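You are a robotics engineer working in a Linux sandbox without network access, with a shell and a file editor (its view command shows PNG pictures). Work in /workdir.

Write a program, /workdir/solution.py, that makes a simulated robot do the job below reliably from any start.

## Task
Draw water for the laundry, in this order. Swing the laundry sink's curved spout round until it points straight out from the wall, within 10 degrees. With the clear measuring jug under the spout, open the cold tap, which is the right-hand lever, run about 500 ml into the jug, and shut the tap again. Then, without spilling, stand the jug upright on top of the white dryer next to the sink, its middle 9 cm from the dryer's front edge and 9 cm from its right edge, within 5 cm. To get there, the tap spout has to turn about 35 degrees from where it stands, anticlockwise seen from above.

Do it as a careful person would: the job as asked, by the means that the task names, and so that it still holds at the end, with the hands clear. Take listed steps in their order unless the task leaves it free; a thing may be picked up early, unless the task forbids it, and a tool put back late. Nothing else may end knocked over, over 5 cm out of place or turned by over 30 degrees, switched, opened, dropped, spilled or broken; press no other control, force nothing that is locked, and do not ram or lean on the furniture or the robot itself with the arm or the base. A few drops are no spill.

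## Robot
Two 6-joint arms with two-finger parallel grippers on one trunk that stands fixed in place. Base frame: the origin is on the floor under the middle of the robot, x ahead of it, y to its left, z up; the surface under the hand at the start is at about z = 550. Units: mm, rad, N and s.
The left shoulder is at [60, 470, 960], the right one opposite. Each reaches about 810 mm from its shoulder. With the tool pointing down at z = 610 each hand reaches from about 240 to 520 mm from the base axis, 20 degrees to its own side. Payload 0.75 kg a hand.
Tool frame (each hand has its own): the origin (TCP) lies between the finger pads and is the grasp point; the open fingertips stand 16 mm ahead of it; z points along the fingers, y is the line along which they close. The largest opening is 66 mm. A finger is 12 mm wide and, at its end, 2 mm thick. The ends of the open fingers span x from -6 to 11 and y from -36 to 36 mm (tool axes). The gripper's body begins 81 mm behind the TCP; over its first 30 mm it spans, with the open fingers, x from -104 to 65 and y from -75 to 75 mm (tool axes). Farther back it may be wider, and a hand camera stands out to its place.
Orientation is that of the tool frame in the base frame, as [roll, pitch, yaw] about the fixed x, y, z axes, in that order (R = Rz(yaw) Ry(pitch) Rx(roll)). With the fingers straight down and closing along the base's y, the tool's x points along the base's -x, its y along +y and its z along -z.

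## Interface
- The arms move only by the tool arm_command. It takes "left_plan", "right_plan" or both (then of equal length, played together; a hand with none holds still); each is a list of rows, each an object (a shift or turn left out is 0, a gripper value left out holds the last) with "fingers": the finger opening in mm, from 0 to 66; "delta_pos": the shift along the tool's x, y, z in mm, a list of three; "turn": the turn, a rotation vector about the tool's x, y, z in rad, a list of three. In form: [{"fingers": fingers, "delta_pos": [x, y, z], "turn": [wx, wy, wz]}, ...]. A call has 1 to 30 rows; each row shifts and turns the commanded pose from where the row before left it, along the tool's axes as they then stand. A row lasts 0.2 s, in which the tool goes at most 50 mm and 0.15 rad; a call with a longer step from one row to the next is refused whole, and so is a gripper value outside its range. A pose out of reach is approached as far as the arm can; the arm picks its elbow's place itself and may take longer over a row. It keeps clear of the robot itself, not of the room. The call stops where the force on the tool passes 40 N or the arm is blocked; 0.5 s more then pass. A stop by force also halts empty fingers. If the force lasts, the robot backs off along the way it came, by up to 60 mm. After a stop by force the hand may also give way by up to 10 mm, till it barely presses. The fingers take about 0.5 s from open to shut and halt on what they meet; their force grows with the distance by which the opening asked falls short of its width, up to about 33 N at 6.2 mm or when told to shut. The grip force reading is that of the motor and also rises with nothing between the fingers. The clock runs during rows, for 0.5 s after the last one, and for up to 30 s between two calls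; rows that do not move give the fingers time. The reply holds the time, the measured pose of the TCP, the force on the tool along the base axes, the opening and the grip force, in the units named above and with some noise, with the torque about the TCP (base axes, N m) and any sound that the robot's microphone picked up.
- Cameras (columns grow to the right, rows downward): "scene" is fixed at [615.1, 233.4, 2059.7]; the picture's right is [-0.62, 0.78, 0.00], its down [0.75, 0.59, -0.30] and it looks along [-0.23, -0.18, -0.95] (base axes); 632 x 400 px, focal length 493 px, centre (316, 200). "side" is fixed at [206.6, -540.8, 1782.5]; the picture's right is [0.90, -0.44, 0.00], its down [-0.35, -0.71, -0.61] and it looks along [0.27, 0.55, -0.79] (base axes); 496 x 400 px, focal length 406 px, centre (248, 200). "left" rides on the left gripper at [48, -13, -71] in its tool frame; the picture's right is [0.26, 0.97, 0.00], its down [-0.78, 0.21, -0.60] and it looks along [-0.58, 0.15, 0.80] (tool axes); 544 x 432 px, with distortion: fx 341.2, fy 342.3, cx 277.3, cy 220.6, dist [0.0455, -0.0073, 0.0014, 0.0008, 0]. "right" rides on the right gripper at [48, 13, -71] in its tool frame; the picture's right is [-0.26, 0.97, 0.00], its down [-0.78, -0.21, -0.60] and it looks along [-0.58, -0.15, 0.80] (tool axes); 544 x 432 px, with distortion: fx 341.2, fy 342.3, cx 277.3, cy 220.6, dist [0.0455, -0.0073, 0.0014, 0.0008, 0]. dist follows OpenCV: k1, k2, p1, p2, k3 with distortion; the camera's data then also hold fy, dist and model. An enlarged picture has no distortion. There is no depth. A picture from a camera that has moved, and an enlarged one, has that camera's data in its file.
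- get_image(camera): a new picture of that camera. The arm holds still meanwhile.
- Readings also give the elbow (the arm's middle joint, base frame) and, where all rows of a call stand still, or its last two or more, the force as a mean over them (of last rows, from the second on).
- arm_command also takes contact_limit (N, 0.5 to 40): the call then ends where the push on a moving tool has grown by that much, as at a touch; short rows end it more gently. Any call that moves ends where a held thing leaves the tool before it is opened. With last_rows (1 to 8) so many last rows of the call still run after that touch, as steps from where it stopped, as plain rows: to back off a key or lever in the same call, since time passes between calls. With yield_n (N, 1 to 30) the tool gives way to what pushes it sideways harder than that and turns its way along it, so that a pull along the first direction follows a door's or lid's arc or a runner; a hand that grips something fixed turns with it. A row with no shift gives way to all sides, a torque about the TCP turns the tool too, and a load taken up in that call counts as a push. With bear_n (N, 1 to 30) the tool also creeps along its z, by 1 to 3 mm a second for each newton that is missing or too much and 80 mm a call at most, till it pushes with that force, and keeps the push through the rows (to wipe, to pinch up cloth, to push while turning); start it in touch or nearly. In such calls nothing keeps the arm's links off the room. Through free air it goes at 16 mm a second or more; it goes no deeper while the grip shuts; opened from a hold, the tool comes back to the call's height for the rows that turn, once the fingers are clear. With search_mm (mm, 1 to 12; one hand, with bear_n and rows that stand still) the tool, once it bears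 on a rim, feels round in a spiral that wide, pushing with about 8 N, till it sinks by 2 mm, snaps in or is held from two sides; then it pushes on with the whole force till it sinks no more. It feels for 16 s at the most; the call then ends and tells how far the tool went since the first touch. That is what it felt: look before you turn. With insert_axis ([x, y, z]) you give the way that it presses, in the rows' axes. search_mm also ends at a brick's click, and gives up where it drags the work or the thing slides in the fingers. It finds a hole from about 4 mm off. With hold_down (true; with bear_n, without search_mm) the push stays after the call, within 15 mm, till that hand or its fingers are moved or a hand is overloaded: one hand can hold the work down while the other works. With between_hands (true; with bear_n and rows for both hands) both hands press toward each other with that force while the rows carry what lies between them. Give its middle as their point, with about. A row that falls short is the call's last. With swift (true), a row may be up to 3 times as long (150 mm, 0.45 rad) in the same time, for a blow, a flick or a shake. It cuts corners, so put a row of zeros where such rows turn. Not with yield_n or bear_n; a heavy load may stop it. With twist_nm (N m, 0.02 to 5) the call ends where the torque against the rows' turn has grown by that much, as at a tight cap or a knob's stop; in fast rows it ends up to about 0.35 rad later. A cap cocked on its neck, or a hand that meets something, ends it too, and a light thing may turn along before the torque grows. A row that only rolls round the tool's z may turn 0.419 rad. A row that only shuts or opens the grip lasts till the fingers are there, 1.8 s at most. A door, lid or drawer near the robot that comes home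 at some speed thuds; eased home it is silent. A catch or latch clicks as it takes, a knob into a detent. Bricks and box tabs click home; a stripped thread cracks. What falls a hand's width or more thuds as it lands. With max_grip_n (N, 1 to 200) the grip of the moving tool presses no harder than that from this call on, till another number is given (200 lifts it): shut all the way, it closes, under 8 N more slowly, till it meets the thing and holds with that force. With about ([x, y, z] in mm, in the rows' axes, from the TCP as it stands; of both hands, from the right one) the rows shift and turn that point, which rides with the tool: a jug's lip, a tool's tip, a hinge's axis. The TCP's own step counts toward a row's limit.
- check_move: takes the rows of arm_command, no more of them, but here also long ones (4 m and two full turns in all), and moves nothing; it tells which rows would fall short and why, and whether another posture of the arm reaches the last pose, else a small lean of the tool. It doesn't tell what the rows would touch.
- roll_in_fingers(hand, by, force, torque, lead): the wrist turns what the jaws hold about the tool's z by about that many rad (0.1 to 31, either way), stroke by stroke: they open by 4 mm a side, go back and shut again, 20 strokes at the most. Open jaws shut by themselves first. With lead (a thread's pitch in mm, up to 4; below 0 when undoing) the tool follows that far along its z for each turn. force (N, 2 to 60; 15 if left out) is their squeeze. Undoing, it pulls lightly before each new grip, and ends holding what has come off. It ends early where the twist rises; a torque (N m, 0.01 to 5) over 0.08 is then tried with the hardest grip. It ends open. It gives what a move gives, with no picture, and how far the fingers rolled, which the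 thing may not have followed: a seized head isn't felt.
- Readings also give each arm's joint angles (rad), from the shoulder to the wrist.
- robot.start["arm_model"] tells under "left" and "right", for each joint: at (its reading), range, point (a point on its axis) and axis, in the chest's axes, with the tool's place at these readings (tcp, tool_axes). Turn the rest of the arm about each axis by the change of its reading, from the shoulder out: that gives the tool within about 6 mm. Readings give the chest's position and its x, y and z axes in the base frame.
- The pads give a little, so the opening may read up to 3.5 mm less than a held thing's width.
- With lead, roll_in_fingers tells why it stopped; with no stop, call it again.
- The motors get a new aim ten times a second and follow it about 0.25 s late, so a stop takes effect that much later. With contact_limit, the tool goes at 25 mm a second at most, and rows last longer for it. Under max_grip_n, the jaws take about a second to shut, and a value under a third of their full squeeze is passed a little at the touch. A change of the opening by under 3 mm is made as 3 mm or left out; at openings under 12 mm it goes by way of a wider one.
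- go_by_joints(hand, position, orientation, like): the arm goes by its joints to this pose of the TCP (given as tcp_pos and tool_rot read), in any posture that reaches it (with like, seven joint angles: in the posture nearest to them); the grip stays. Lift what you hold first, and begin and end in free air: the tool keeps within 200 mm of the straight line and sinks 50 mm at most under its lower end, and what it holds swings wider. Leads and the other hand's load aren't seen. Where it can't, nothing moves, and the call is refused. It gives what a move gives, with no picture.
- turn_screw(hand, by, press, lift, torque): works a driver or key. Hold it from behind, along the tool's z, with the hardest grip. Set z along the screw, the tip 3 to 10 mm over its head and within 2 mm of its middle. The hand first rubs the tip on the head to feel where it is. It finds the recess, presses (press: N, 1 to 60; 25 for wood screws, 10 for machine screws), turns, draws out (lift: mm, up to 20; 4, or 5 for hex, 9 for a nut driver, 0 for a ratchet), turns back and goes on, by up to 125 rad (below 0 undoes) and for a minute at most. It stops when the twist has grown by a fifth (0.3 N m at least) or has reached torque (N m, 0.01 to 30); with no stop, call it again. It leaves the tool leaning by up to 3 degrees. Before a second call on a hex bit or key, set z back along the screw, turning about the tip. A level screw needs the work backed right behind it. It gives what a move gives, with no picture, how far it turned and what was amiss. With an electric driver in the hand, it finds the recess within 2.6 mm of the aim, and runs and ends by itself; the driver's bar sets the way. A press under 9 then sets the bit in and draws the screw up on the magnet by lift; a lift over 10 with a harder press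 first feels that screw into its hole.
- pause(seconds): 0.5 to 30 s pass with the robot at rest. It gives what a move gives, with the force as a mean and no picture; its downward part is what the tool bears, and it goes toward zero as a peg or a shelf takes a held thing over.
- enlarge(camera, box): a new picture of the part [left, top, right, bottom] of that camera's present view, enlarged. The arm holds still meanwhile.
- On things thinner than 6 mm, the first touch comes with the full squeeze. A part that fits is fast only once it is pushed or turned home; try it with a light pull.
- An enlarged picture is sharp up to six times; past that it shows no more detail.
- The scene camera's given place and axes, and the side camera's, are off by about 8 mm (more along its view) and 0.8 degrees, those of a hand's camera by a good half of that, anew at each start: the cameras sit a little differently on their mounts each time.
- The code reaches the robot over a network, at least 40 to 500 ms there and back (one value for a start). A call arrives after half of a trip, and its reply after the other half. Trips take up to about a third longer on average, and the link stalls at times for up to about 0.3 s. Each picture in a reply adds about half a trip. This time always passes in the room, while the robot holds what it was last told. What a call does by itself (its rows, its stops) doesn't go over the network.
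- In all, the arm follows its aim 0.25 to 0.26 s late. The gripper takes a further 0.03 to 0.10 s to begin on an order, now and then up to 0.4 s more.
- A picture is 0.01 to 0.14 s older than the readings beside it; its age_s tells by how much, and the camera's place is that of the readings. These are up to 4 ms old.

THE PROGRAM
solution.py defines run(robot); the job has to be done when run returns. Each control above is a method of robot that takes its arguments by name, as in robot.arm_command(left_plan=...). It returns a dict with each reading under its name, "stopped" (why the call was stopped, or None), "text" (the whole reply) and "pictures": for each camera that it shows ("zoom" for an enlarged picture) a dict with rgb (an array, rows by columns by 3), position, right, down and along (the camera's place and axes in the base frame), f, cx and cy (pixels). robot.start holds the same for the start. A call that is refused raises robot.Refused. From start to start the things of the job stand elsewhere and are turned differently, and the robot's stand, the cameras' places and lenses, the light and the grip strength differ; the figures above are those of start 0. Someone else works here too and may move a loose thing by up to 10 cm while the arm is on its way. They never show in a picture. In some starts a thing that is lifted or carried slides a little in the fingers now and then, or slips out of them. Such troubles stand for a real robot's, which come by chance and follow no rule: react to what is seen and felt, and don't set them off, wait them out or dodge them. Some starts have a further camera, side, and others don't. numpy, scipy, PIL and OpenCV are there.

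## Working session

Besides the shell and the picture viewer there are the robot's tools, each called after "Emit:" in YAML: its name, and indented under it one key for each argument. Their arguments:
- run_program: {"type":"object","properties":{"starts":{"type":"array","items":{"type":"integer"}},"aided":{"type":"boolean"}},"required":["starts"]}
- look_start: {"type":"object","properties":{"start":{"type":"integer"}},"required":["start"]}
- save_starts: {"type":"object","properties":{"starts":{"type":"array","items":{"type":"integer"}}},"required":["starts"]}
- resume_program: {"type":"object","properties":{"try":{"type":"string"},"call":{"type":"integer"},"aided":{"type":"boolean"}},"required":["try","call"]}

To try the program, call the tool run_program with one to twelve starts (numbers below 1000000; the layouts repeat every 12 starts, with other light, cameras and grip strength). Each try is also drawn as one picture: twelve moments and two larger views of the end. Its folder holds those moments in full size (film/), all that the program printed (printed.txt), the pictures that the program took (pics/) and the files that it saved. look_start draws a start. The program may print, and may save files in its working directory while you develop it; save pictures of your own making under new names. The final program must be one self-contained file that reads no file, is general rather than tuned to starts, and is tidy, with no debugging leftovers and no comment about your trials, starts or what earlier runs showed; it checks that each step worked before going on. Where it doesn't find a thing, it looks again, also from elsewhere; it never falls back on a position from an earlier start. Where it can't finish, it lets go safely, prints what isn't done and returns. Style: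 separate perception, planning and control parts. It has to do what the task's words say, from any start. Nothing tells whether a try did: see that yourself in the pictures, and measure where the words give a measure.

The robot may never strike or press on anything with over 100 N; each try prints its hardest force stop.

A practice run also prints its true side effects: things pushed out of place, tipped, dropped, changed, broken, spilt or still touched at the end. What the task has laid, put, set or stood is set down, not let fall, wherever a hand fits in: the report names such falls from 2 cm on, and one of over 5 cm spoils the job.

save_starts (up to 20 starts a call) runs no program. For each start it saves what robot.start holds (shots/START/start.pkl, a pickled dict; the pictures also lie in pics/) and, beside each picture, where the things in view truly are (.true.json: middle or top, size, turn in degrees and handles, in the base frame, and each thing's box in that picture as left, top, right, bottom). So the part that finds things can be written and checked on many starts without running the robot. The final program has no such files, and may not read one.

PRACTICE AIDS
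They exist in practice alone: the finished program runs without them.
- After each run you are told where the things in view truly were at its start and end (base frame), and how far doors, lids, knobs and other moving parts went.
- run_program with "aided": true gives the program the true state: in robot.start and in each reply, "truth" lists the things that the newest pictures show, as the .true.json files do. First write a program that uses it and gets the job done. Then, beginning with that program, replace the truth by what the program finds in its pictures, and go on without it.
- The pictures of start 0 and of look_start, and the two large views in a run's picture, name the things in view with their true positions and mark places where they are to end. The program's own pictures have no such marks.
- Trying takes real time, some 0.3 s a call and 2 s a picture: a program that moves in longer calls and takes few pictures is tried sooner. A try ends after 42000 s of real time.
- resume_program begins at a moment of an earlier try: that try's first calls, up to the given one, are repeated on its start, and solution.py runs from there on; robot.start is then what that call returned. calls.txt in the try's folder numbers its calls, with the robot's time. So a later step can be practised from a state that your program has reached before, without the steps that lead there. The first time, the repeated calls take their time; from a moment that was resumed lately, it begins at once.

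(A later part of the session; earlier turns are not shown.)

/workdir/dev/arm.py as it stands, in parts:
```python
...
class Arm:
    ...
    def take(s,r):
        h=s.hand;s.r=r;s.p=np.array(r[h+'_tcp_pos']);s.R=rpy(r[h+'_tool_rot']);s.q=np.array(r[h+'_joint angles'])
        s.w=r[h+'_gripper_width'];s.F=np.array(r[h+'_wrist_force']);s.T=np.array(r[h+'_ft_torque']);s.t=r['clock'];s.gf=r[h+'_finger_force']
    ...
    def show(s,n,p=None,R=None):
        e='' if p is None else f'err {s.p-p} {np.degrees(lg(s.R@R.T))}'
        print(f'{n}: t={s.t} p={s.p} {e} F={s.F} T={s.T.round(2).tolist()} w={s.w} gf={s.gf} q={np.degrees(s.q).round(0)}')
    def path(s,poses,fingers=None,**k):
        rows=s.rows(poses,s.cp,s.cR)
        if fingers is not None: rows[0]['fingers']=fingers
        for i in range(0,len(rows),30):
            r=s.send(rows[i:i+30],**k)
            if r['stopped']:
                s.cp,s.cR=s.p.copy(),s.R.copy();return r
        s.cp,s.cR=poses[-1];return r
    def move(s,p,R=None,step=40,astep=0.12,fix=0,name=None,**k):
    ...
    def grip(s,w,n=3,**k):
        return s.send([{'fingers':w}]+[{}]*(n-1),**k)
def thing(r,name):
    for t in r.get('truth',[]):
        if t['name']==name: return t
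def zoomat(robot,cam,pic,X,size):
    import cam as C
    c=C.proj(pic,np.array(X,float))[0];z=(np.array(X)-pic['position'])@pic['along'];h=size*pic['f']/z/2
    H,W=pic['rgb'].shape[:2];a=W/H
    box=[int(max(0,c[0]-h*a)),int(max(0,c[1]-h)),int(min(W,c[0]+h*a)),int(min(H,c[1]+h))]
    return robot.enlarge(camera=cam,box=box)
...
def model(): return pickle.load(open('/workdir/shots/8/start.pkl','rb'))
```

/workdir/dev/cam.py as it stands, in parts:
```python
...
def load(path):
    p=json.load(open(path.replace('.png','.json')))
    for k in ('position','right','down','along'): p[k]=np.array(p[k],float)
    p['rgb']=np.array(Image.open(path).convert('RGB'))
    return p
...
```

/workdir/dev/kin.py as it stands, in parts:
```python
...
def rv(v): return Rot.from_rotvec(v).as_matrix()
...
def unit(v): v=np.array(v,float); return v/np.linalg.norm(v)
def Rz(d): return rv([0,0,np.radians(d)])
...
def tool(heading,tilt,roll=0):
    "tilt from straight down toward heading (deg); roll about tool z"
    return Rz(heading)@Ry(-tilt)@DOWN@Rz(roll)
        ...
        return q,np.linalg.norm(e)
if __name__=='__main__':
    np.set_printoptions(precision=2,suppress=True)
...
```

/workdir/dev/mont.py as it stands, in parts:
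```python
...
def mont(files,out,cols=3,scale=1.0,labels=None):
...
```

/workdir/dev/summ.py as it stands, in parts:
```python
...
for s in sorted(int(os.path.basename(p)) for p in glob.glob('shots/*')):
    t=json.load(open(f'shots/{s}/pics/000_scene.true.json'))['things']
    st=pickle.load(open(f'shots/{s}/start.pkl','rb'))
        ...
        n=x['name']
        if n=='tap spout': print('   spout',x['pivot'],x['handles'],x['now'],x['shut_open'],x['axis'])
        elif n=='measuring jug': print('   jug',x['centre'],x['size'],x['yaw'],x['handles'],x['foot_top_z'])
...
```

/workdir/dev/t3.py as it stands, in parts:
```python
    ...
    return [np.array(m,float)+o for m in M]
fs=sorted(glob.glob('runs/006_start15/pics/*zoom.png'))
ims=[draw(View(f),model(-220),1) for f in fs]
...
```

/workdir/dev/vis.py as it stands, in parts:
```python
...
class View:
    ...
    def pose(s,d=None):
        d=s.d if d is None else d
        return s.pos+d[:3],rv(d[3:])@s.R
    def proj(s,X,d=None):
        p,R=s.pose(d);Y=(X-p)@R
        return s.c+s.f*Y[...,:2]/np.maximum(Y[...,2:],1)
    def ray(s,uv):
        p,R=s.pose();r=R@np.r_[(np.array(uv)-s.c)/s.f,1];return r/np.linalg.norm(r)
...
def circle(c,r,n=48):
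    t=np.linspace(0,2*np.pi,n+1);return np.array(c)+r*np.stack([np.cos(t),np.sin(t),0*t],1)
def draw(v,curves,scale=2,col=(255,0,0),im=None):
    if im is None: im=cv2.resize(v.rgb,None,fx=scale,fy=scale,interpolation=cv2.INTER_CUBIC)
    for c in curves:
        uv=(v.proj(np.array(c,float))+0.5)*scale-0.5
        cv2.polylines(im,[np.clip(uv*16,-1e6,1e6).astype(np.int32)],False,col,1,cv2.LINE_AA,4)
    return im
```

View /workdir/dev/m.png

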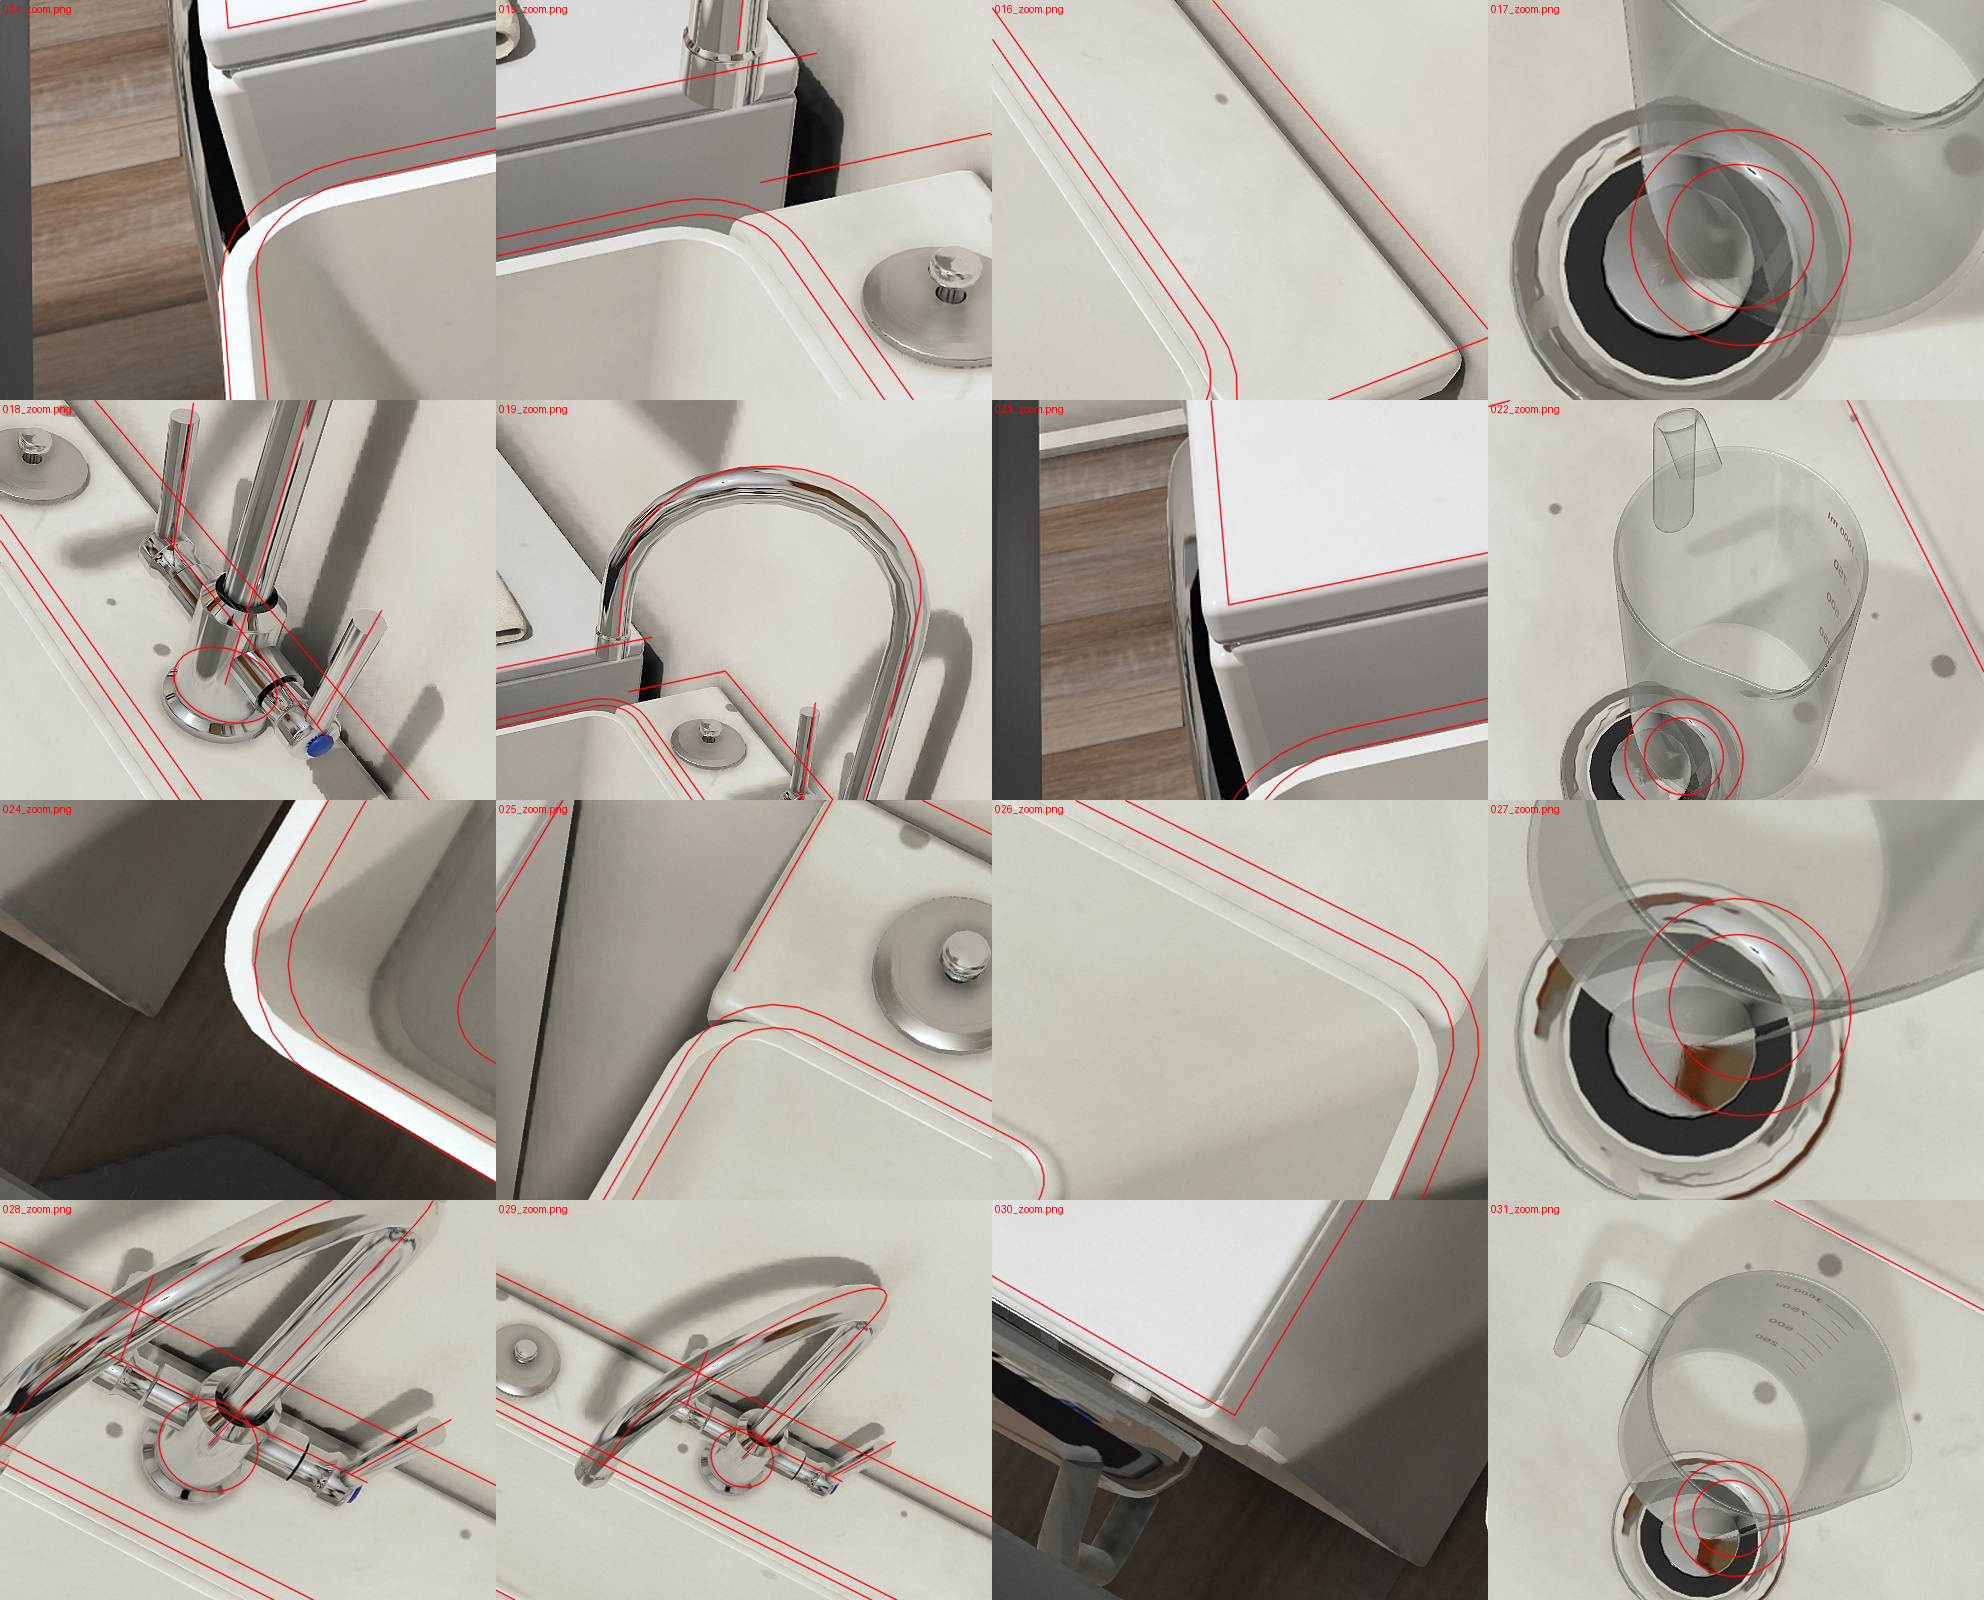

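```bash
cd /workdir; cat > dev/fitsink.py <<'E'
import sys; sys.path.insert(0,'dev')
from vis import *; from mont import mont; import glob,pickle
from scipy.sparse import lil_matrix
names='zr x0 x1 hw t xl hl fx0 fx1 fhw dx dr1 dr2 dz Dx Dy'.split()
p0=np.array([860,243,738,280,8,845,280,300,705,245,530,30,20,551,245,380.])
def seg(a,b,n):
    a=np.array(a,float);b=np.array(b,float);t=np.linspace(0,1,n)[:,None];return a+(b-a)*t,np.tile(unit(b-a),(n,1))
def circ(c,r,n):
    t=np.linspace(0,2*np.pi,n,endpoint=False);return np.array(c)+r*np.stack([np.cos(t),np.sin(t),0*t],1),np.stack([-np.sin(t),np.cos(t),0*t],1)
def edges(p):
    zr,x0,x1,hw,t,xl,hl,fx0,fx1,fhw,dx,dr1,dr2,dz,Dx,Dy=p;E=[]
    # sign +1: brighter to the left of the direction (seen from above); loops run anticlockwise, so left = inside
    for k,s in ((0,1),(t,-1)):
        E+=[(*seg([690,hw-k,zr],[290,hw-k,zr],20),s),(*seg([x0+k,235,zr],[x0+k,-235,zr],20),s),(*seg([290,k-hw,zr],[690,k-hw,zr],20),s)]
    E+=[(*seg([x1-t,-235,zr],[x1-t,235,zr],20),-1),(*seg([xl,-265,zr],[xl,265,zr],20),1),(*seg([835,hl,zr],[755,hl,zr],6),1),(*seg([755,-hl,zr],[835,-hl,zr],6),1)]
    E+=[(*seg([fx1,-200,550],[fx1,200,550],20),2),(*seg([670,fhw,550],[330,fhw,550],20),3),(*seg([330,-fhw,550],[670,-fhw,550],20),3),(*seg([fx0,200,550],[fx0,-200,550],20),3)]
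    E+=[(*circ([dx,0,dz],dr1,16),-1),(*circ([dx,0,dz],dr2,12),1)]
    E+=[(*seg([Dx,950,850],[Dx,400,850],20),1),(*seg([260,Dy,850],[800,Dy,850],20),1)]
    return np.concatenate([e[0] for e in E]),np.concatenate([e[1] for e in E]),np.concatenate([[e[2]]*len(e[0]) for e in E]),np.concatenate([[i]*len(e[0]) for i,e in enumerate(E)])
def normals(v,X,T):
    uv=v.proj(X);t=v.proj(X+T)-uv;t/=np.linalg.norm(t,axis=1,keepdims=True);return uv,np.stack([t[:,1],-t[:,0]],1)
def prof(img,uv,n,offs):
    P=uv[:,None]+n[:,None]*offs[None,:,None];return map_coordinates(img,[P[...,1],P[...,0]],order=1,mode='nearest')
def match(v,X,T,S,rng):
    uv,n=normals(v,X,T);offs=np.arange(-rng-1,rng+1.01,0.25);g=prof(v.b,uv,n,offs)
    d=(g[:,8:]-g[:,:-8])/2;d2=(2*g[:,4:-4]-g[:,8:]-g[:,:-8]);o=offs[4:-4]
    r=np.where((np.abs(S)==1)[:,None],d*S[:,None],np.where((S==2)[:,None],d2,-d2))
    k=r.argmax(1);s=r[np.arange(len(k)),k];H,W=v.g.shape
    ok=(k>0)&(k<len(o)-1)&(s>np.where(np.abs(S)==1,2,1.0))&(uv[:,0]>3)&(uv[:,0]<W-3)&(uv[:,1]>3)&(uv[:,1]<H-3)
    return ok,uv+n*o[k][:,None],n
def coarse(v,X,T,S,rng):
    uv,n=normals(v,X,T);gy,gx=np.gradient(cv2.GaussianBlur(v.g,(0,0),1.0));H,W=v.g.shape;best=[]
    m=(np.abs(S)==1);uv=uv[m];n=n[m];S=S[m]
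    for a in range(-rng,rng+1):
        for b in range(-rng,rng+1):
            u=np.round(uv+[a,b]).astype(int);ok=(u[:,0]>=0)&(u[:,0]<W)&(u[:,1]>=0)&(u[:,1]<H);u=u[ok]
            best.append((np.tanh(S[ok]*(gx[u[:,1],u[:,0]]*n[ok,0]+gy[u[:,1],u[:,0]]*n[ok,1])/4).sum(),a,b))
    _,a,b=max(best);v.d[3:]=v.R@[b/v.f[1],-a/v.f[0],0]
if __name__=='__main__':
    groups=[]
    for s in range(20):
        y=[t for t in json.load(open(f'shots/{s}/pics/000_scene.true.json'))['things'] if t['name']=='tap spout'][0]['pivot'][1]
        for c in ('scene','side'): groups.append(dict(y=y,views=[View(f'shots/{s}/pics/000_{c}.png')],name=f'{s}{c}'))
    for run,y in (('006_start15',-220),('006_start6',-270)):
        for c in ('scene','side'):
            V=[View(f) for f in sorted(glob.glob(f'runs/{run}/pics/*_{c}.png'))[-1:]]
            V+=[v for v in map(View,sorted(glob.glob(f'runs/{run}/pics/*zoom.png'))) if np.allclose(v.pos,V[0].pos)]
            groups.append(dict(y=y,views=V,name=run+c))
    p=p0.copy()
    for g in groups:
        X,T,S,I=edges(p);v=g['views'][0];coarse(v,X+[0,g['y'],0],T,S,14)
        for w in g['views']: w.d=v.d;w.b=cv2.GaussianBlur(w.g,(0,0),0.7)
    for it,rng in enumerate((5,4,3,3,2,2,1.5,1.5)):
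        X,T,S,I=edges(p);obs=[]
        for gi,g in enumerate(groups):
            for v in g['views']:
                k=v.f[0]/g['views'][0].f[0]
                if k>1.1 and it<3: continue
                ok,q,n=match(v,X+[0,g['y'],0],T,S,int(rng*k**0.8) if k>1.1 else rng);obs.append((gi,v,ok,q[ok],n[ok],k**-0.5))
        def res(z):
            X=edges(z[:len(p)])[0];D=z[len(p):].reshape(-1,6)*[8,8,8,.01,.01,.01];r=[]
            for gi,v,ok,q,n,w in obs:
                e=w*((v.proj(X[ok]+[0,groups[gi]['y'],0],D[gi])-q)*n).sum(1)/0.5;r.append(e/np.sqrt(np.sqrt(1+e*e/2)))
            return np.concatenate(r+[z[len(p):]*1.5,(z[:len(p)]-p0)/30])
        z=np.r_[p,np.concatenate([g['views'][0].d/[8,8,8,.01,.01,.01] for g in groups])]
        for _ in range(3):
            r0=res(z);J=np.zeros((len(r0),len(z)));gid=np.concatenate([[o[0]]*len(o[3]) for o in obs]+[np.repeat(np.arange(len(groups)),6),[-1]*len(p)]).astype(int)
            for k in range(len(p)): e=np.zeros(len(z));e[k]=.01;J[:,k]=(res(z+e)-r0)/.01
            for k in range(6):
                e=np.zeros(len(z));e[len(p)+k::6]=.001;dd=(res(z+e)-r0)/.001;m=gid>=0;J[np.nonzero(m)[0],len(p)+6*gid[m]+k]=dd[m]
            z=z-np.linalg.solve(J.T@J,J.T@r0)*0.8
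        p=z[:len(p)]
        for g,d in zip(groups,z[len(p):].reshape(-1,6)*[8,8,8,.01,.01,.01]): g['views'][0].d[:]=d
        print(it,len(r0),np.sqrt(np.mean(r0**2)).round(2),dict(zip(names,p.round(1).tolist())))
    D=np.array([g['views'][0].d for g in groups]);print(D.mean(0).round(3),D.std(0).round(3))
    pickle.dump((p,{g['name']:g['views'][0].d for g in groups}),open('dev/sinkfit.pkl','wb'))
E
time python3 dev/fitsink.py
```

```text
0 10828 1.55 {'zr': 861.3, 'x0': 250.8, 'x1': 744.3, 'hw': 281.3, 't': 8.6, 'xl': 849.8, 'hl': 278.5, 'fx0': 300.2, 'fx1': 713.7, 'fhw': 254.0, 'dx': 530.3, 'dr1': 29.5, 'dr2': 20.3, 'dz': 550.9, 'Dx': 247.7, 'Dy': 381.2}
1 10860 1.31 {'zr': 861.2, 'x0': 251.8, 'x1': 744.7, 'hw': 281.5, 't': 8.7, 'xl': 850.2, 'hl': 278.6, 'fx0': 298.6, 'fx1': 714.6, 'fhw': 255.6, 'dx': 529.7, 'dr1': 29.6, 'dr2': 20.7, 'dz': 551.2, 'Dx': 248.4, 'Dy': 381.5}
2 10517 1.07 {'zr': 861.1, 'x0': 251.4, 'x1': 743.5, 'hw': 281.3, 't': 8.7, 'xl': 849.5, 'hl': 278.4, 'fx0': 296.9, 'fx1': 713.5, 'fhw': 256.0, 'dx': 528.8, 'dr1': 29.5, 'dr2': 20.7, 'dz': 551.4, 'Dx': 248.6, 'Dy': 381.3}
3 11228 1.07 {'zr': 861.0, 'x0': 252.4, 'x1': 745.0, 'hw': 281.6, 't': 8.6, 'xl': 851.4, 'hl': 279.0, 'fx0': 297.0, 'fx1': 713.9, 'fhw': 256.3, 'dx': 529.8, 'dr1': 30.2, 'dr2': 20.5, 'dz': 551.5, 'Dx': 249.9, 'Dy': 381.6}
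4 11025 0.89 {'zr': 860.8, 'x0': 253.3, 'x1': 746.0, 'hw': 281.8, 't': 8.6, 'xl': 852.8, 'hl': 279.1, 'fx0': 297.9, 'fx1': 714.0, 'fhw': 256.4, 'dx': 530.7, 'dr1': 30.3, 'dr2': 20.5, 'dz': 551.3, 'Dx': 251.1, 'Dy': 381.8}
5 11018 0.88 {'zr': 860.6, 'x0': 253.2, 'x1': 746.0, 'hw': 281.8, 't': 8.6, 'xl': 852.8, 'hl': 279.1, 'fx0': 297.8, 'fx1': 713.6, 'fhw': 256.3, 'dx': 530.7, 'dr1': 30.3, 'dr2': 20.5, 'dz': 550.9, 'Dx': 251.1, 'Dy': 381.8}
6 10706 0.79 {'zr': 860.4, 'x0': 253.7, 'x1': 746.3, 'hw': 281.7, 't': 8.6, 'xl': 853.2, 'hl': 279.0, 'fx0': 298.1, 'fx1': 713.9, 'fhw': 256.3, 'dx': 531.1, 'dr1': 30.3, 'dr2': 20.5, 'dz': 550.6, 'Dx': 251.5, 'Dy': 381.7}
7 10715 0.78 {'zr': 860.4, 'x0': 253.8, 'x1': 746.5, 'hw': 281.8, 't': 8.6, 'xl': 853.3, 'hl': 279.1, 'fx0': 298.1, 'fx1': 714.0, 'fhw': 256.3, 'dx': 531.3, 'dr1': 30.3, 'dr2': 20.5, 'dz': 550.4, 'Dx': 251.7, 'Dy': 381.7}
[ 3.355e+00  6.500e-02  8.602e+00 -1.000e-03 -1.000e-03  1.000e-03] [4.305e+00 6.075e+00 6.142e+00 6.000e-03 7.000e-03 7.000e-03]
real	0m9.489s
user	0m9.295s
sys	0m0.592s
```

```bash
cd /workdir; sed -i 's|(z\[:len(p)\]-p0)/30\]|(z[:len(p)]-p0)/SIG]|; s|^p0=.*|p0=np.array([860,252,744,280.3,8.6,851,278,298,713,255,530,30,20,551,250,380.]);SIG=np.full(16,30.);SIG[[0,3,14]]=[.05,.05,.3]|; s/(5,4,3,3,2,2,1.5,1.5)/(5,4,3,3,2,2,1.5,1.5,1.5,1.5,1.5,1.5)/' dev/fitsink.py; python3 dev/fitsink.py | tail -2
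cat > dev/t3.py <<'E'
import sys; sys.path.insert(0,'dev')
from vis import *; from mont import mont; import glob,pickle
np.set_printoptions(precision=1,suppress=True)
p,D=pickle.load(open('dev/sinkfit.pkl','rb'))
def V(run,n):
    v=View(f'runs/{run}/pics/{n}.png');v.d=D[run+('side' if v.pos[1]<-400 else 'scene')];return v
def tri(obs):
    A=np.zeros((3,3));b=np.zeros(3)
    for v,uv in obs:
        d=v.ray(uv);M=np.eye(3)-np.outer(d,d);A+=M;b+=M@v.pose()[0]
    X=np.linalg.solve(A,b);return X,[(v.proj(X)-uv).round(1).tolist() for v,uv in obs]
if __name__=='__main__':
    r='006_start15';a=V(r,'018_zoom');b=V(r,'028_zoom')
    print('blue',tri([(a,(320,346)),(b,(355+68,294))]));print('tip',tri([(a,(369,222)),(b,(432+68,230))]));print('collar',tri([(a,(246,188)),(b,(243+68,203))]))
    a=V(r,'019_zoom');b=V(r,'029_zoom');print('outlet',tri([(a,(117,254)),(b,(94+68,274))]))
    def jug(c,yaw):
        M=[circle([0,0,145],58),circle([0,0,0],48),[[58,0,125],[85,0,125],[95,0,110],[90,0,40]],[[0,0,145],[-75,0,145]]]
        return [np.array(m,float)@Rz(yaw).T+c for m in M]
    ims=[]
    for r,n,c,yaw in (('006_start15','022_zoom',[573,-189,550],89),('006_start15','031_zoom',[573,-189,550],89),('006_start6','-',[593,-264,550],91)):
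        for k in ([n] if n!='-' else [f[-12:-4] for f in np.array(sorted(glob.glob(f'runs/{r}/pics/*zoom.png')))[[7,15]]]):
            print(r,k);v=V(r,k);im=draw(v,jug(np.array(c),yaw),2);ims.append(im[:,(im.shape[1]-900)//2:][:,:900])
    mont(ims,'dev/m.png',2,1)
E
python3 dev/t3.py
```

```text
11 10941 0.76 {'zr': 860.1, 'x0': 252.1, 'x1': 742.3, 'hw': 280.4, 't': 8.5, 'xl': 848.6, 'hl': 277.6, 'fx0': 282.0, 'fx1': 709.9, 'fhw': 255.2, 'dx': 527.8, 'dr1': 30.2, 'dr2': 20.4, 'dz': 552.2, 'Dx': 250.1, 'Dy': 379.9}
[ 2.525e+00 -1.430e-01  3.324e+00 -1.000e-03 -0.000e+00  1.000e-03] [3.902e+00 6.360e+00 6.832e+00 6.000e-03 7.000e-03 7.000e-03]
blue (array([ 797. , -294.7,  913.3]), [[-1.2, 0.5], [0.8, -0.9]])
tip (array([ 798.9, -295.4,  996.8]), [[0.4, -0.2], [-0.3, 0.3]])
collar (array([ 796.5, -220.6,  946.3]), [[-2.5, 1.1], [1.8, -2.1]])
outlet (array([ 643.9, -111.6, 1061.1]), [[-1.6, 0.8], [1.1, -1.5]])
006_start15 022_zoom
006_start15 031_zoom
006_start6 021_zoom
006_start6 030_zoom
```

View /workdir/dev/m.png

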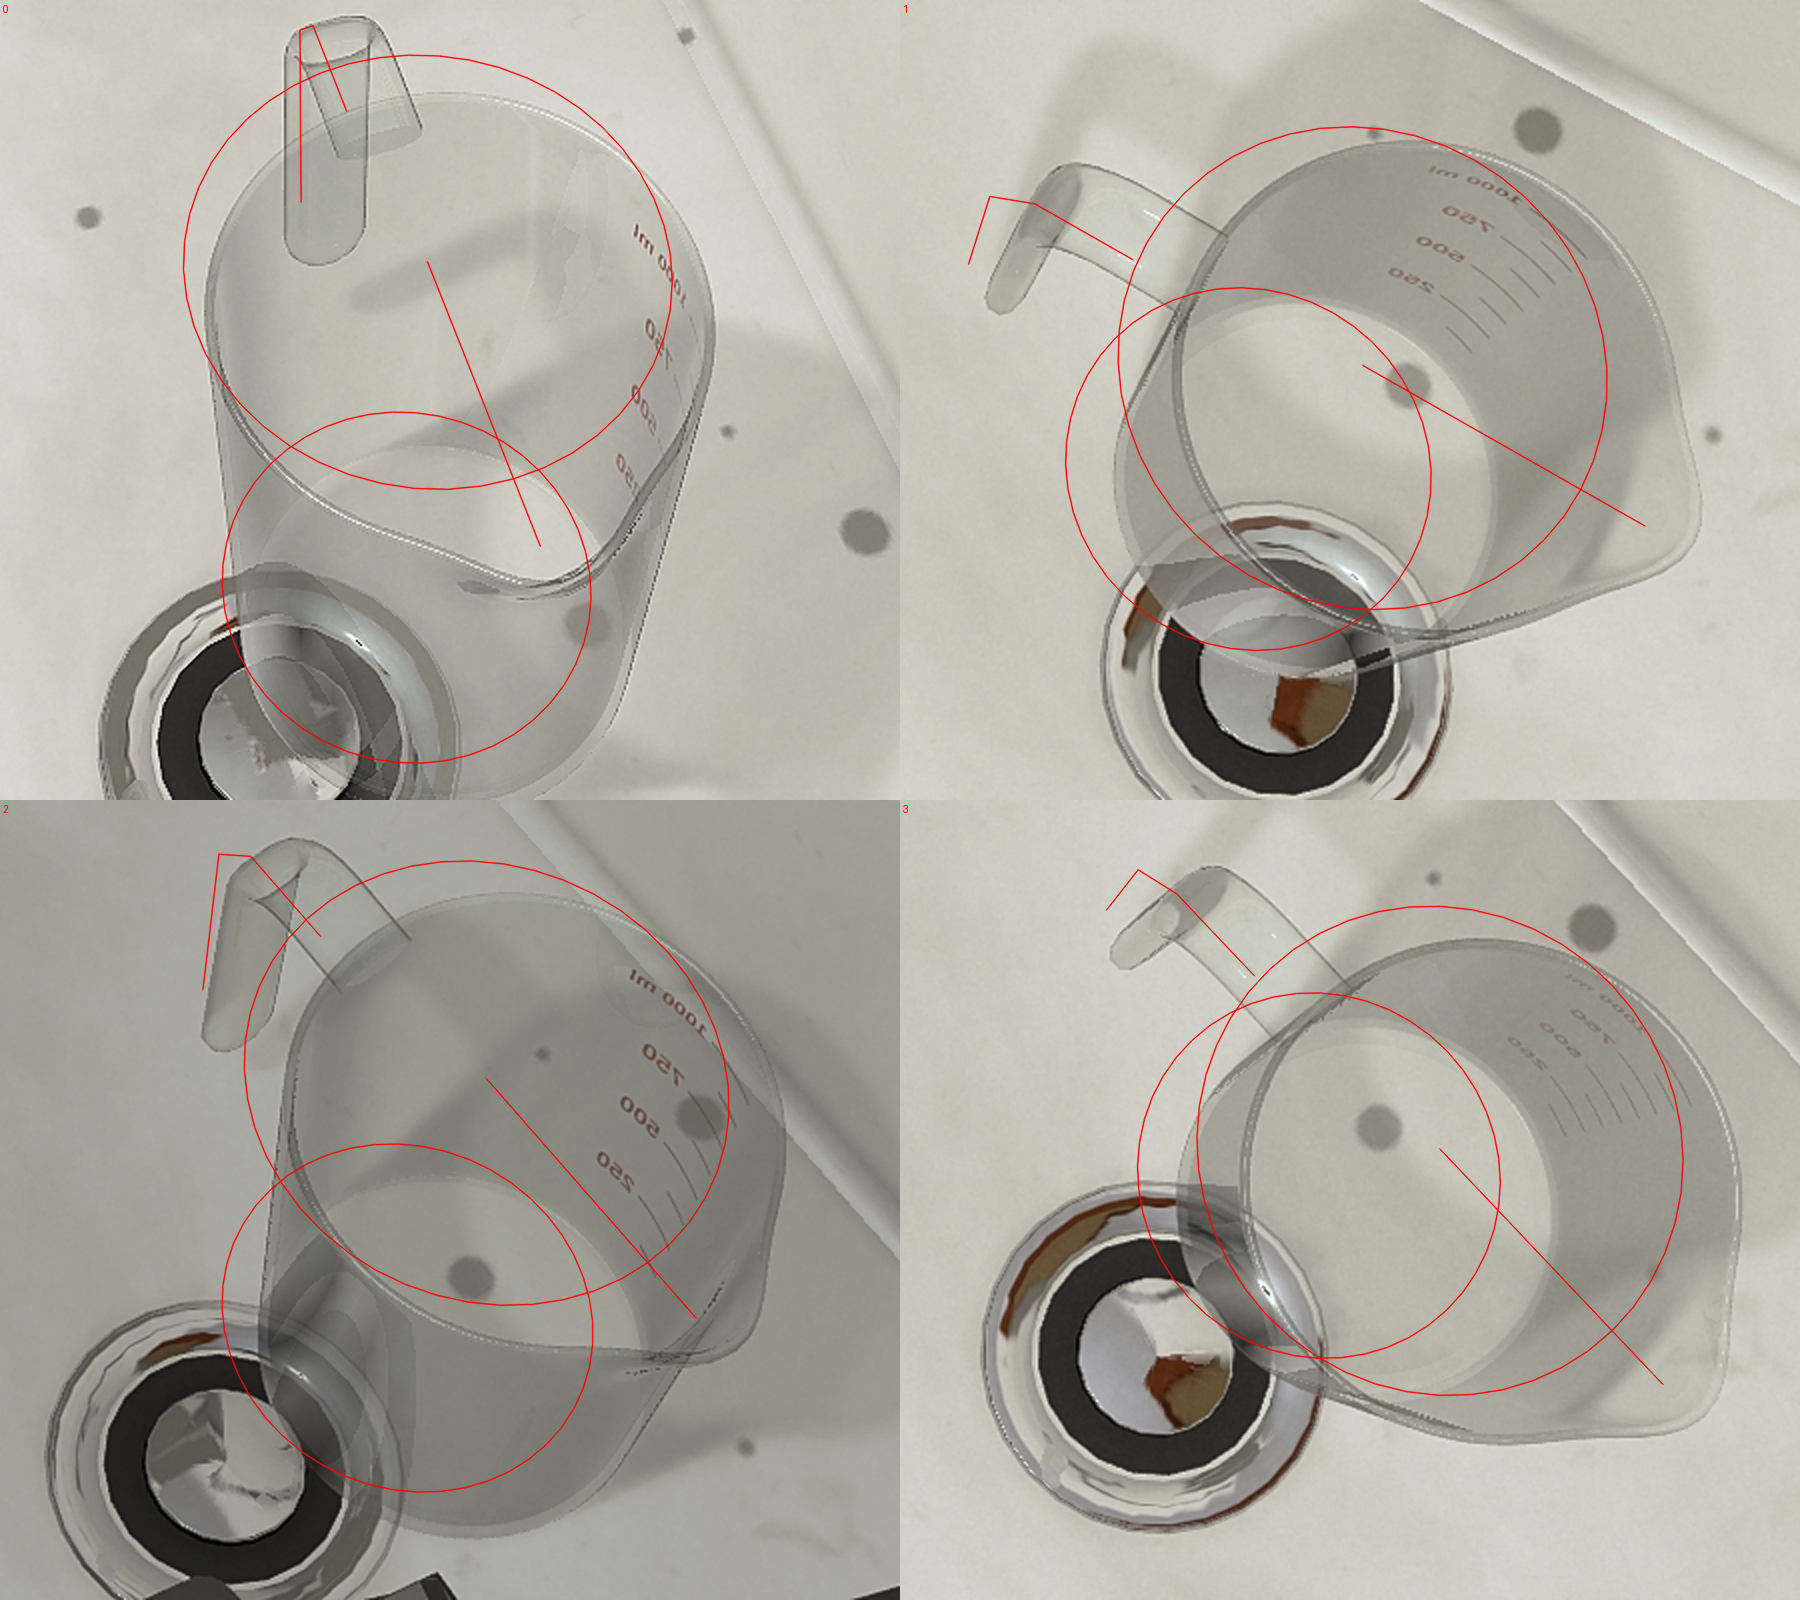

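```bash
cd /workdir; cat > dev/t4.py <<'E'
import sys; sys.path.insert(0,'dev')
from t3 import *
from scipy.optimize import brentq
def px(v,x,y):
    W=v.rgb.shape[1]*2;return np.array([(x%900+(W-900)//2+.5)/2-.5,(y%800+.5)/2-.5])
a=V('006_start15','022_zoom');b=V('006_start15','031_zoom');c=V('006_start6','021_zoom');d=V('006_start6','030_zoom')
def fitc(obs,z0):
    def res(q):
        r=[]
        for v,pts in obs:
            for u in pts:
                o=v.pose()[0];dd=v.ray(px(v,*u));X=o+dd*(q[3]-o[2])/dd[2];r.append(np.hypot(*(X[:2]-q[:2]))-q[2])
        return r
    s=least_squares(res,[580,-230,55,z0]);print(s.x,np.round(s.fun,1));return s.x
r1=fitc([(a,[(205,310),(260,170),(450,92),(620,150),(715,320),(260,460)]),(b,[(1172,370),(1230,230),(1420,140),(1600,225),(1250,560)])],695)
b1=fitc([(a,[(240,660),(330,775),(560,780),(615,715)]),(b,[(1114,480),(1160,600),(1300,675)])],550)
i1=fitc([(a,[(450,455),(380,470),(550,480)]),(b,[(1300,305),(1230,325),(1420,350),(1488,490)])],555)
r2=fitc([(c,[(285,1100),(350,960),(530,892),(700,960),(785,1130),(370,1270)]),(d,[(1240,1170),(1310,1020),(1480,938),(1660,1020),(1740,1200),(1320,1350)])],695)
b2=fitc([(c,[(258,1330),(330,1480),(480,1537),(620,1470)]),(d,[(1177,1200),(1230,1330)])],550)
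def loc(X,r,yaw): return (X-[r[0],r[1],550])@Rz(yaw)
for n,u,w in (('hbottom',(322,258),(1000,308)),('attach L',(338,157),(1181,311)),('attach R',(422,130),(1228,238)),('lip',(560,592),(1692,548))):
    X,e=tri([(a,px(a,*u)),(b,px(b,*w))]);print(n,loc(X,r1,89),e)
for n,u,w in (('hbottom',(232,1045),(1122,965)),('attach L',(340,990),(1283,1040)),('attach R',(411,939),(1352,986)),('lip',(745,1345),(1715,1415)),('250',(638,1196),(1550,1076)),('500',(663,1143),(1583,1062)),('750',(688,1092),(1615,1048)),('1000',(712,1042),(1647,1036))):
    X,e=tri([(c,px(c,*u)),(d,px(d,*w))]);L=loc(X,r2,91);print(n,L,np.hypot(*L[:2]).round(1),e)
E
python3 dev/t4.py
```

```text
[ 574.9 -204.7   59.8  696.9] [-0.4 -0.1  0.2  0.4  0.2  0.4  0.5 -0.9  0.6 -0.8 -0. ]
[ 575.7 -204.    51.5  559.5] [ 0.9 -0.3  0.6 -0.3 -0.1 -0.1 -0.5]
[ 580.4 -204.8   43.   559. ] [-0.3 -0.6  1.5 -0.1  0.4 -1.6  0.7]
[ 595.9 -278.7   58.7  697.5] [ 1.1 -1.1  0.1  1.   0.5 -0.   1.6 -1.   0.4 -1.3 -0.  -1.3]
[ 598.6 -277.9   51.2  549. ] [ 0.4 -0.1  0.2 -0.1 -0.3 -0.1]
hbottom [92.9  2.8 30.6] [[-4.8, 2.2], [2.6, -4.8]]
attach L [ 57.9   9.4 131.1] [[0.8, -0.4], [-0.4, 0.8]]
attach R [ 56.8 -11.6 134.6] [[-0.0, 0.0], [0.0, -0.0]]
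lip [-71.1   1.8 146. ] [[0.6, -0.3], [-0.3, 0.5]]
hbottom [90.2  6.9 36.1] 90.5 [[-4.3, 0.6], [4.3, -0.9]]
attach L [ 57.2   9.5 129.4] 58.0 [[0.7, -0.1], [-0.7, 0.2]]
attach R [ 55.7 -10.8 136. ] 56.8 [[0.5, -0.1], [-0.5, 0.1]]
lip [-73.   -0.5 149.2] 73.0 [[0.1, -0.0], [-0.1, 0.0]]
250 [ -3.9 -52.8  36.9] 52.9 [[0.0, -0.0], [-0.0, 0.0]]
500 [ -3.6 -55.2  66. ] 55.3 [[-0.1, 0.0], [0.1, -0.0]]
750 [ -3.3 -57.6  92.8] 57.7 [[-0.4, 0.1], [0.4, -0.1]]
1000 [ -3.2 -59.3 119.5] 59.4 [[-0.7, 0.1], [0.7, -0.2]]
```

```bash
cd /workdir; cat > solution.py <<'E'
import sys; sys.path.insert(0,'/workdir/dev')
from arm import *
def run(robot):
    M=model();robot.start=robot.pause(seconds=0.5)
    A=Arm(robot,'right',M);L=Arm(robot,'left',M);S=M['pictures']
    H=np.array([797,-338,912.]);J=np.array([628,-270,622.])
    at=lambda a:H+80*np.array([-np.sin(np.radians(a)),0,np.cos(np.radians(a))])
    R=tool(10,65)
    now=lambda:thing(robot.get_image(camera='right'),'cold tap')['now']
    A.move(at(0)-R[:,2]*50,R,fix=1,name='pre')
    A.move(at(0)+R[:,2]*4,R,step=10,fix=1,name='at');robot.get_image(camera='right')
    A.grip(0,max_grip_n=200);A.show('grip')
    A.cp=A.cp+(A.p-at(0)-R[:,2]*4)*[0,1,0];off=A.cp-at(0)
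    lp=robot.get_image(camera='left')['pictures']['left']
    for a in (10,20,30,40):
        A.move(at(a)+off,step=8,name=f'arc{a}');print(now())
    for i in range(6):
        A.take(robot.pause(seconds=1.5));print(A.t);r=zoomat(robot,'left',lp,J,230)
    for a in (25,10,4,0,-3,-6,-9):
        A.move(at(a)+off,step=8,name=f'arc{a}');print(now())
    r=zoomat(robot,'left',lp,J,230)
    A.grip(40);print(now());A.move(at(0)-R[:,2]*80,R,step=20,name='back');print(now())
    A.move([520,-380,1060],R,name='via');r=zoomat(robot,'left',lp,J,230)
E
```

```text
(no output)
```

Emit:
resume_program:
  try: "004_start8"
  call: 34
  aided: true

```text
start 8: the program ran to its end; ended at 73 s after 47 calls; force stops 2, the hardest at 40 N; side effects: none; picture: runs/007_start8/film.png
truly, at the start (base frame, mm): tap spout middle [733.0, -225.0, 1130.0], turned to -35.0 degrees (shut 0.0, open 60.0); measuring jug middle [615.0, -270.0, 622.0], turned 180.0 degrees; tumble dryer top top [535.0, 410.0, 850.0], turned -90.0 degrees; hand towel middle [552.0, 548.0, 861.0], its own corners [[401.0, 650.0, 853.0], [399.0, 643.0, 859.0], [397.0, 635.0, 864.0], [415.0, 649.0, 870.0]], 26% lying open; tumble dryer program dial middle [236.0, 415.0, 776.0], turned to 0.0 degrees (shut 0.0, open 315.0); tumble dryer water tank middle [318.0, 598.0, 768.0], slid to 0.0 (shut 0.0, open 200.0)
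truly, at the end (base frame, mm): tap spout middle [719.0, -274.0, 1130.0], turned to 2.6 degrees (shut 0.0, open 60.0); measuring jug middle [615.0, -270.0, 622.0], turned 180.0 degrees; tumble dryer top top [535.0, 410.0, 850.0], turned -90.0 degrees; cold tap middle [797.0, -334.0, 931.0], turned to -0.0 degrees (shut 0.0, open 85.0); hand towel middle [552.0, 248.0, 861.0], its own corners [[401.0, 350.0, 853.0], [399.0, 343.0, 859.0], [396.0, 335.0, 864.0], [415.0, 349.0, 870.0]], 26% lying open; hot tap middle [797.0, -206.0, 931.0], turned to 0.0 degrees (shut 0.0, open 85.0); plug middle [814.0, -50.0, 873.0], turned -90.0 degrees
truly, parts that move: tap spout turns from 0 (shut) to 60 (open) degrees: -35 at the start, -35 to 2.6 on the way, 2.6 at the end; tumble dryer program dial turns from 0 (shut) to 315 (open) degrees: 0 at the start, 0 to 0 on the way, 0 at the end; tumble dryer water tank slides from 0 (shut) to 200 (open) mm: 0 at the start, 0 to 0 on the way, 0 at the end; cold tap turns from 0 (shut) to 85 (open) degrees: 0 at the start, 0 to 42.8 on the way, -0 at the end; hot tap turns from 0 (shut) to 85 (open) degrees: 0 at the start, 0 to 0 on the way, 0 at the end
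0.2] [ 1.7 -0.4 -0.4] F=[32.6  5.8  5.7] T=[0.51, 0.22, -0.14] w=10.1 gf=31.1 q=[10. 49.  0. 49. -0. 17.  2.]
7.9
arc20: t=41.9 p=[ 778.6 -335.3  986.1] err [5.4 0.9 0.6] [ 0.7 -0.5 -0. ] F=[29.5  6.   6.1] T=[0.27, 0.28, -0.07] w=9.8 gf=31.6 q=[11. 45.  0. 56. -2. 13.  2.]
18.8
arc30: t=43.1 p=[ 765.7 -335.1  980.5] err [5.1 1.1 0.9] [ 0.1 -0.6  0.3] F=[26.6  5.6  5.1] T=[0.08, 0.29, 0.0] w=9.8 gf=31.2 q=[11. 43.  0. 62. -4. 10.  4.]
30.3
arc40: t=44.3 p=[ 754.9 -334.8  973. ] err [5.8 1.4 1.4] [-0.1 -0.6  0.4] F=[23.9  6.8  4.8] T=[-0.04, 0.26, -0.04] w=9.8 gf=30.8 q=[11. 41.  0. 67. -8.  6.  8.]
41.4
46.5
48.9
51.2
53.4
55.7
58.1
arc25: t=59.5 p=[ 766.1 -335.1  980.5] err [-0.7  1.1 -2.3] [-0.1  0.7  0.3] F=[-32.4  -5.3   0.8] T=[0.04, -0.22, 0.1] w=9.4 gf=30.9 q=[11. 43.  0. 61. -3. 12.  3.]
31.1
arc10: t=60.9 p=[ 786.1 -335.2  988.2] err [-0.6  1.  -0.9] [0.3 0.6 0.1] F=[-35.4  -5.5   0.1] T=[0.13, -0.12, 0.15] w=9.4 gf=31.0 q=[11. 48.  0. 51. -1. 17.  1.]
14.0
arc4: t=62.0 p=[ 794.8 -335.3  989.9] err [-0.2  0.9 -0.2] [ 0.8  0.5 -0.2] F=[-36.3  -5.5   0.3] T=[0.33, -0.16, 0.13] w=9.4 gf=30.6 q=[10. 50.  0. 46. -0. 19.  1.]
7.9
arc0: t=63.0 p=[ 800.6 -335.4  990.4] err [0.  0.8 0.1] [ 1.   0.6 -0.2] F=[-38.6  -6.1   0.8] T=[0.33, -0.19, 0.09] w=9.4 gf=30.6 q=[10. 52.  0. 42.  0. 21.  1.]
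3.6
arc-3: t=64.0 p=[ 805.8 -335.7  990.5] err [1.  0.5 0.3] [ 1.1  0.6 -0.2] F=[-39.8  -6.3  -0.3] T=[0.33, -0.13, 0.08] w=9.4 gf=30.5 q=[10. 54.  0. 39.  0. 23.  1.]
0.1
STOP stopped in row 1 (right hand): the force on the tool passed its limit at 40 N (the readings are from after the stop); the commanded pose is now the measured one
arc-6: t=65.1 p=[ 807.3 -335.5  990.2] err [-1.6  0.7  0.3] [ 1.5  0.5 -0.5] F=[25.4  3.2  6.7] T=[-0.04, 0.53, 0.08] w=9.0 gf=30.9 q=[10. 54.  0. 38.  0. 23.  1.]
-0.0
STOP stopped in row 1 (right hand): the force on the tool passed its limit at 40 N (the readings are from after the stop); the commanded pose is now the measured one
arc-9: t=66.3 p=[ 808.4 -335.9  990.5] err [-4.7  0.3  1.2] [ 0.8  0.4 -0.1] F=[30.8  4.8  5.8] T=[0.03, 0.55, 0.16] w=8.6 gf=30.8 q=[10. 55.  0. 36.  1. 25.  2.]
-0.0
-0.0
back: t=70.2 p=[ 727.1 -351.5 1010.5] err [  1.5  -0.9 -15.3] [-0.7  1.5 -0.1] F=[23.7  5.2 -0.9] T=[-0.12, 0.33, 0.03] w=39.8 gf=0.0 q=[10. 32.  0. 74. -2. 11.  2.]
-0.0
via: t=72.4 p=[ 521.5 -381.7 1060.5] err [ 1.5 -1.7  0.5] [-0.2  0.3  0.3] F=[15.6  2.4 -1.3] T=[0.18, -0.26, 0.14] w=39.8 gf=0.0 q=[ 11.  -9.   0. 122. -29.   2.  29.]
```

```bash
cd /workdir; cat > solution.py <<'E'
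import sys; sys.path.insert(0,'/workdir/dev')
from arm import *
def run(robot):
    M=model();robot.start=robot.pause(seconds=0.5)
    A=Arm(robot,'right',M);L=Arm(robot,'left',M);S=M['pictures']
    J=np.array([628.5,-270,550.])
    def st(n):
        t=thing(robot.get_image(camera='side'),'measuring jug');print('   ',n,t['centre'],t['yaw'],t['tilt'],t['foot_top_z'])
    def gp(J,h,tilt=60,side=-1,depth=15):
        u=Rz(h)@[1,0,0];n=Rz(h+90*side)@[1,0,0]
        return J+[0,0,145-depth]+n*55+u*12,rv(u*np.radians(-3*side))@tool(h,tilt)
    h=15
    p,R=gp(J,h)
    A.move([540,-345,900],tool(h,45),fingers=60,name='above')
    A.move(p+[0,0,70],R,fix=1,name='pre');robot.get_image(camera='right')
    A.move(p,R,step=15,fix=1,name='at');robot.get_image(camera='right');st('at')
    lp=robot.get_image(camera='left')['pictures']['left'];zoomat(robot,'left',lp,J+[0,0,100],260)
    A.grip(0,max_grip_n=200);A.show('grip');st('grip');zoomat(robot,'left',lp,J+[0,0,100],260)
    A.move(A.cp+[0,0,40],step=8,name='lift');st('lift');robot.get_image(camera='right');zoomat(robot,'left',lp,J+[0,0,130],260)
    L.move([330,250,1100],tool(-30,10));L.move([300,470,1150],tool(0,0))
    A.move(*gp(np.array([560,-280,700.]),h),step=15,name='up1');st('up1')
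    A.move(*gp(np.array([500,-260,900.]),22),step=15,name='up2');st('up2');zoomat(robot,'side',S['side'],[500,-280,1000],330)
    for a,r,z in ((35,580,905),(50,650,900),(62,700,890),(67.3,726,880)):
        A.move(*gp(np.array([60+r*np.cos(np.radians(a)),-470+r*np.sin(np.radians(a)),z]),a-5),step=15,name=f'a{a}');st('c')
    zoomat(robot,'side',S['side'],[340,200,930],330)
    for z in (865,855,848):
        A.move(*gp(np.array([340,200,z]),62),step=5,name=f'z{z}');st('d')
    A.grip(50);st('rel');A.move(A.cp+[0,0,70],step=12,name='off');st('off');zoomat(robot,'side',S['side'],[340,200,930],250)
E
```

```text
(no output)
```

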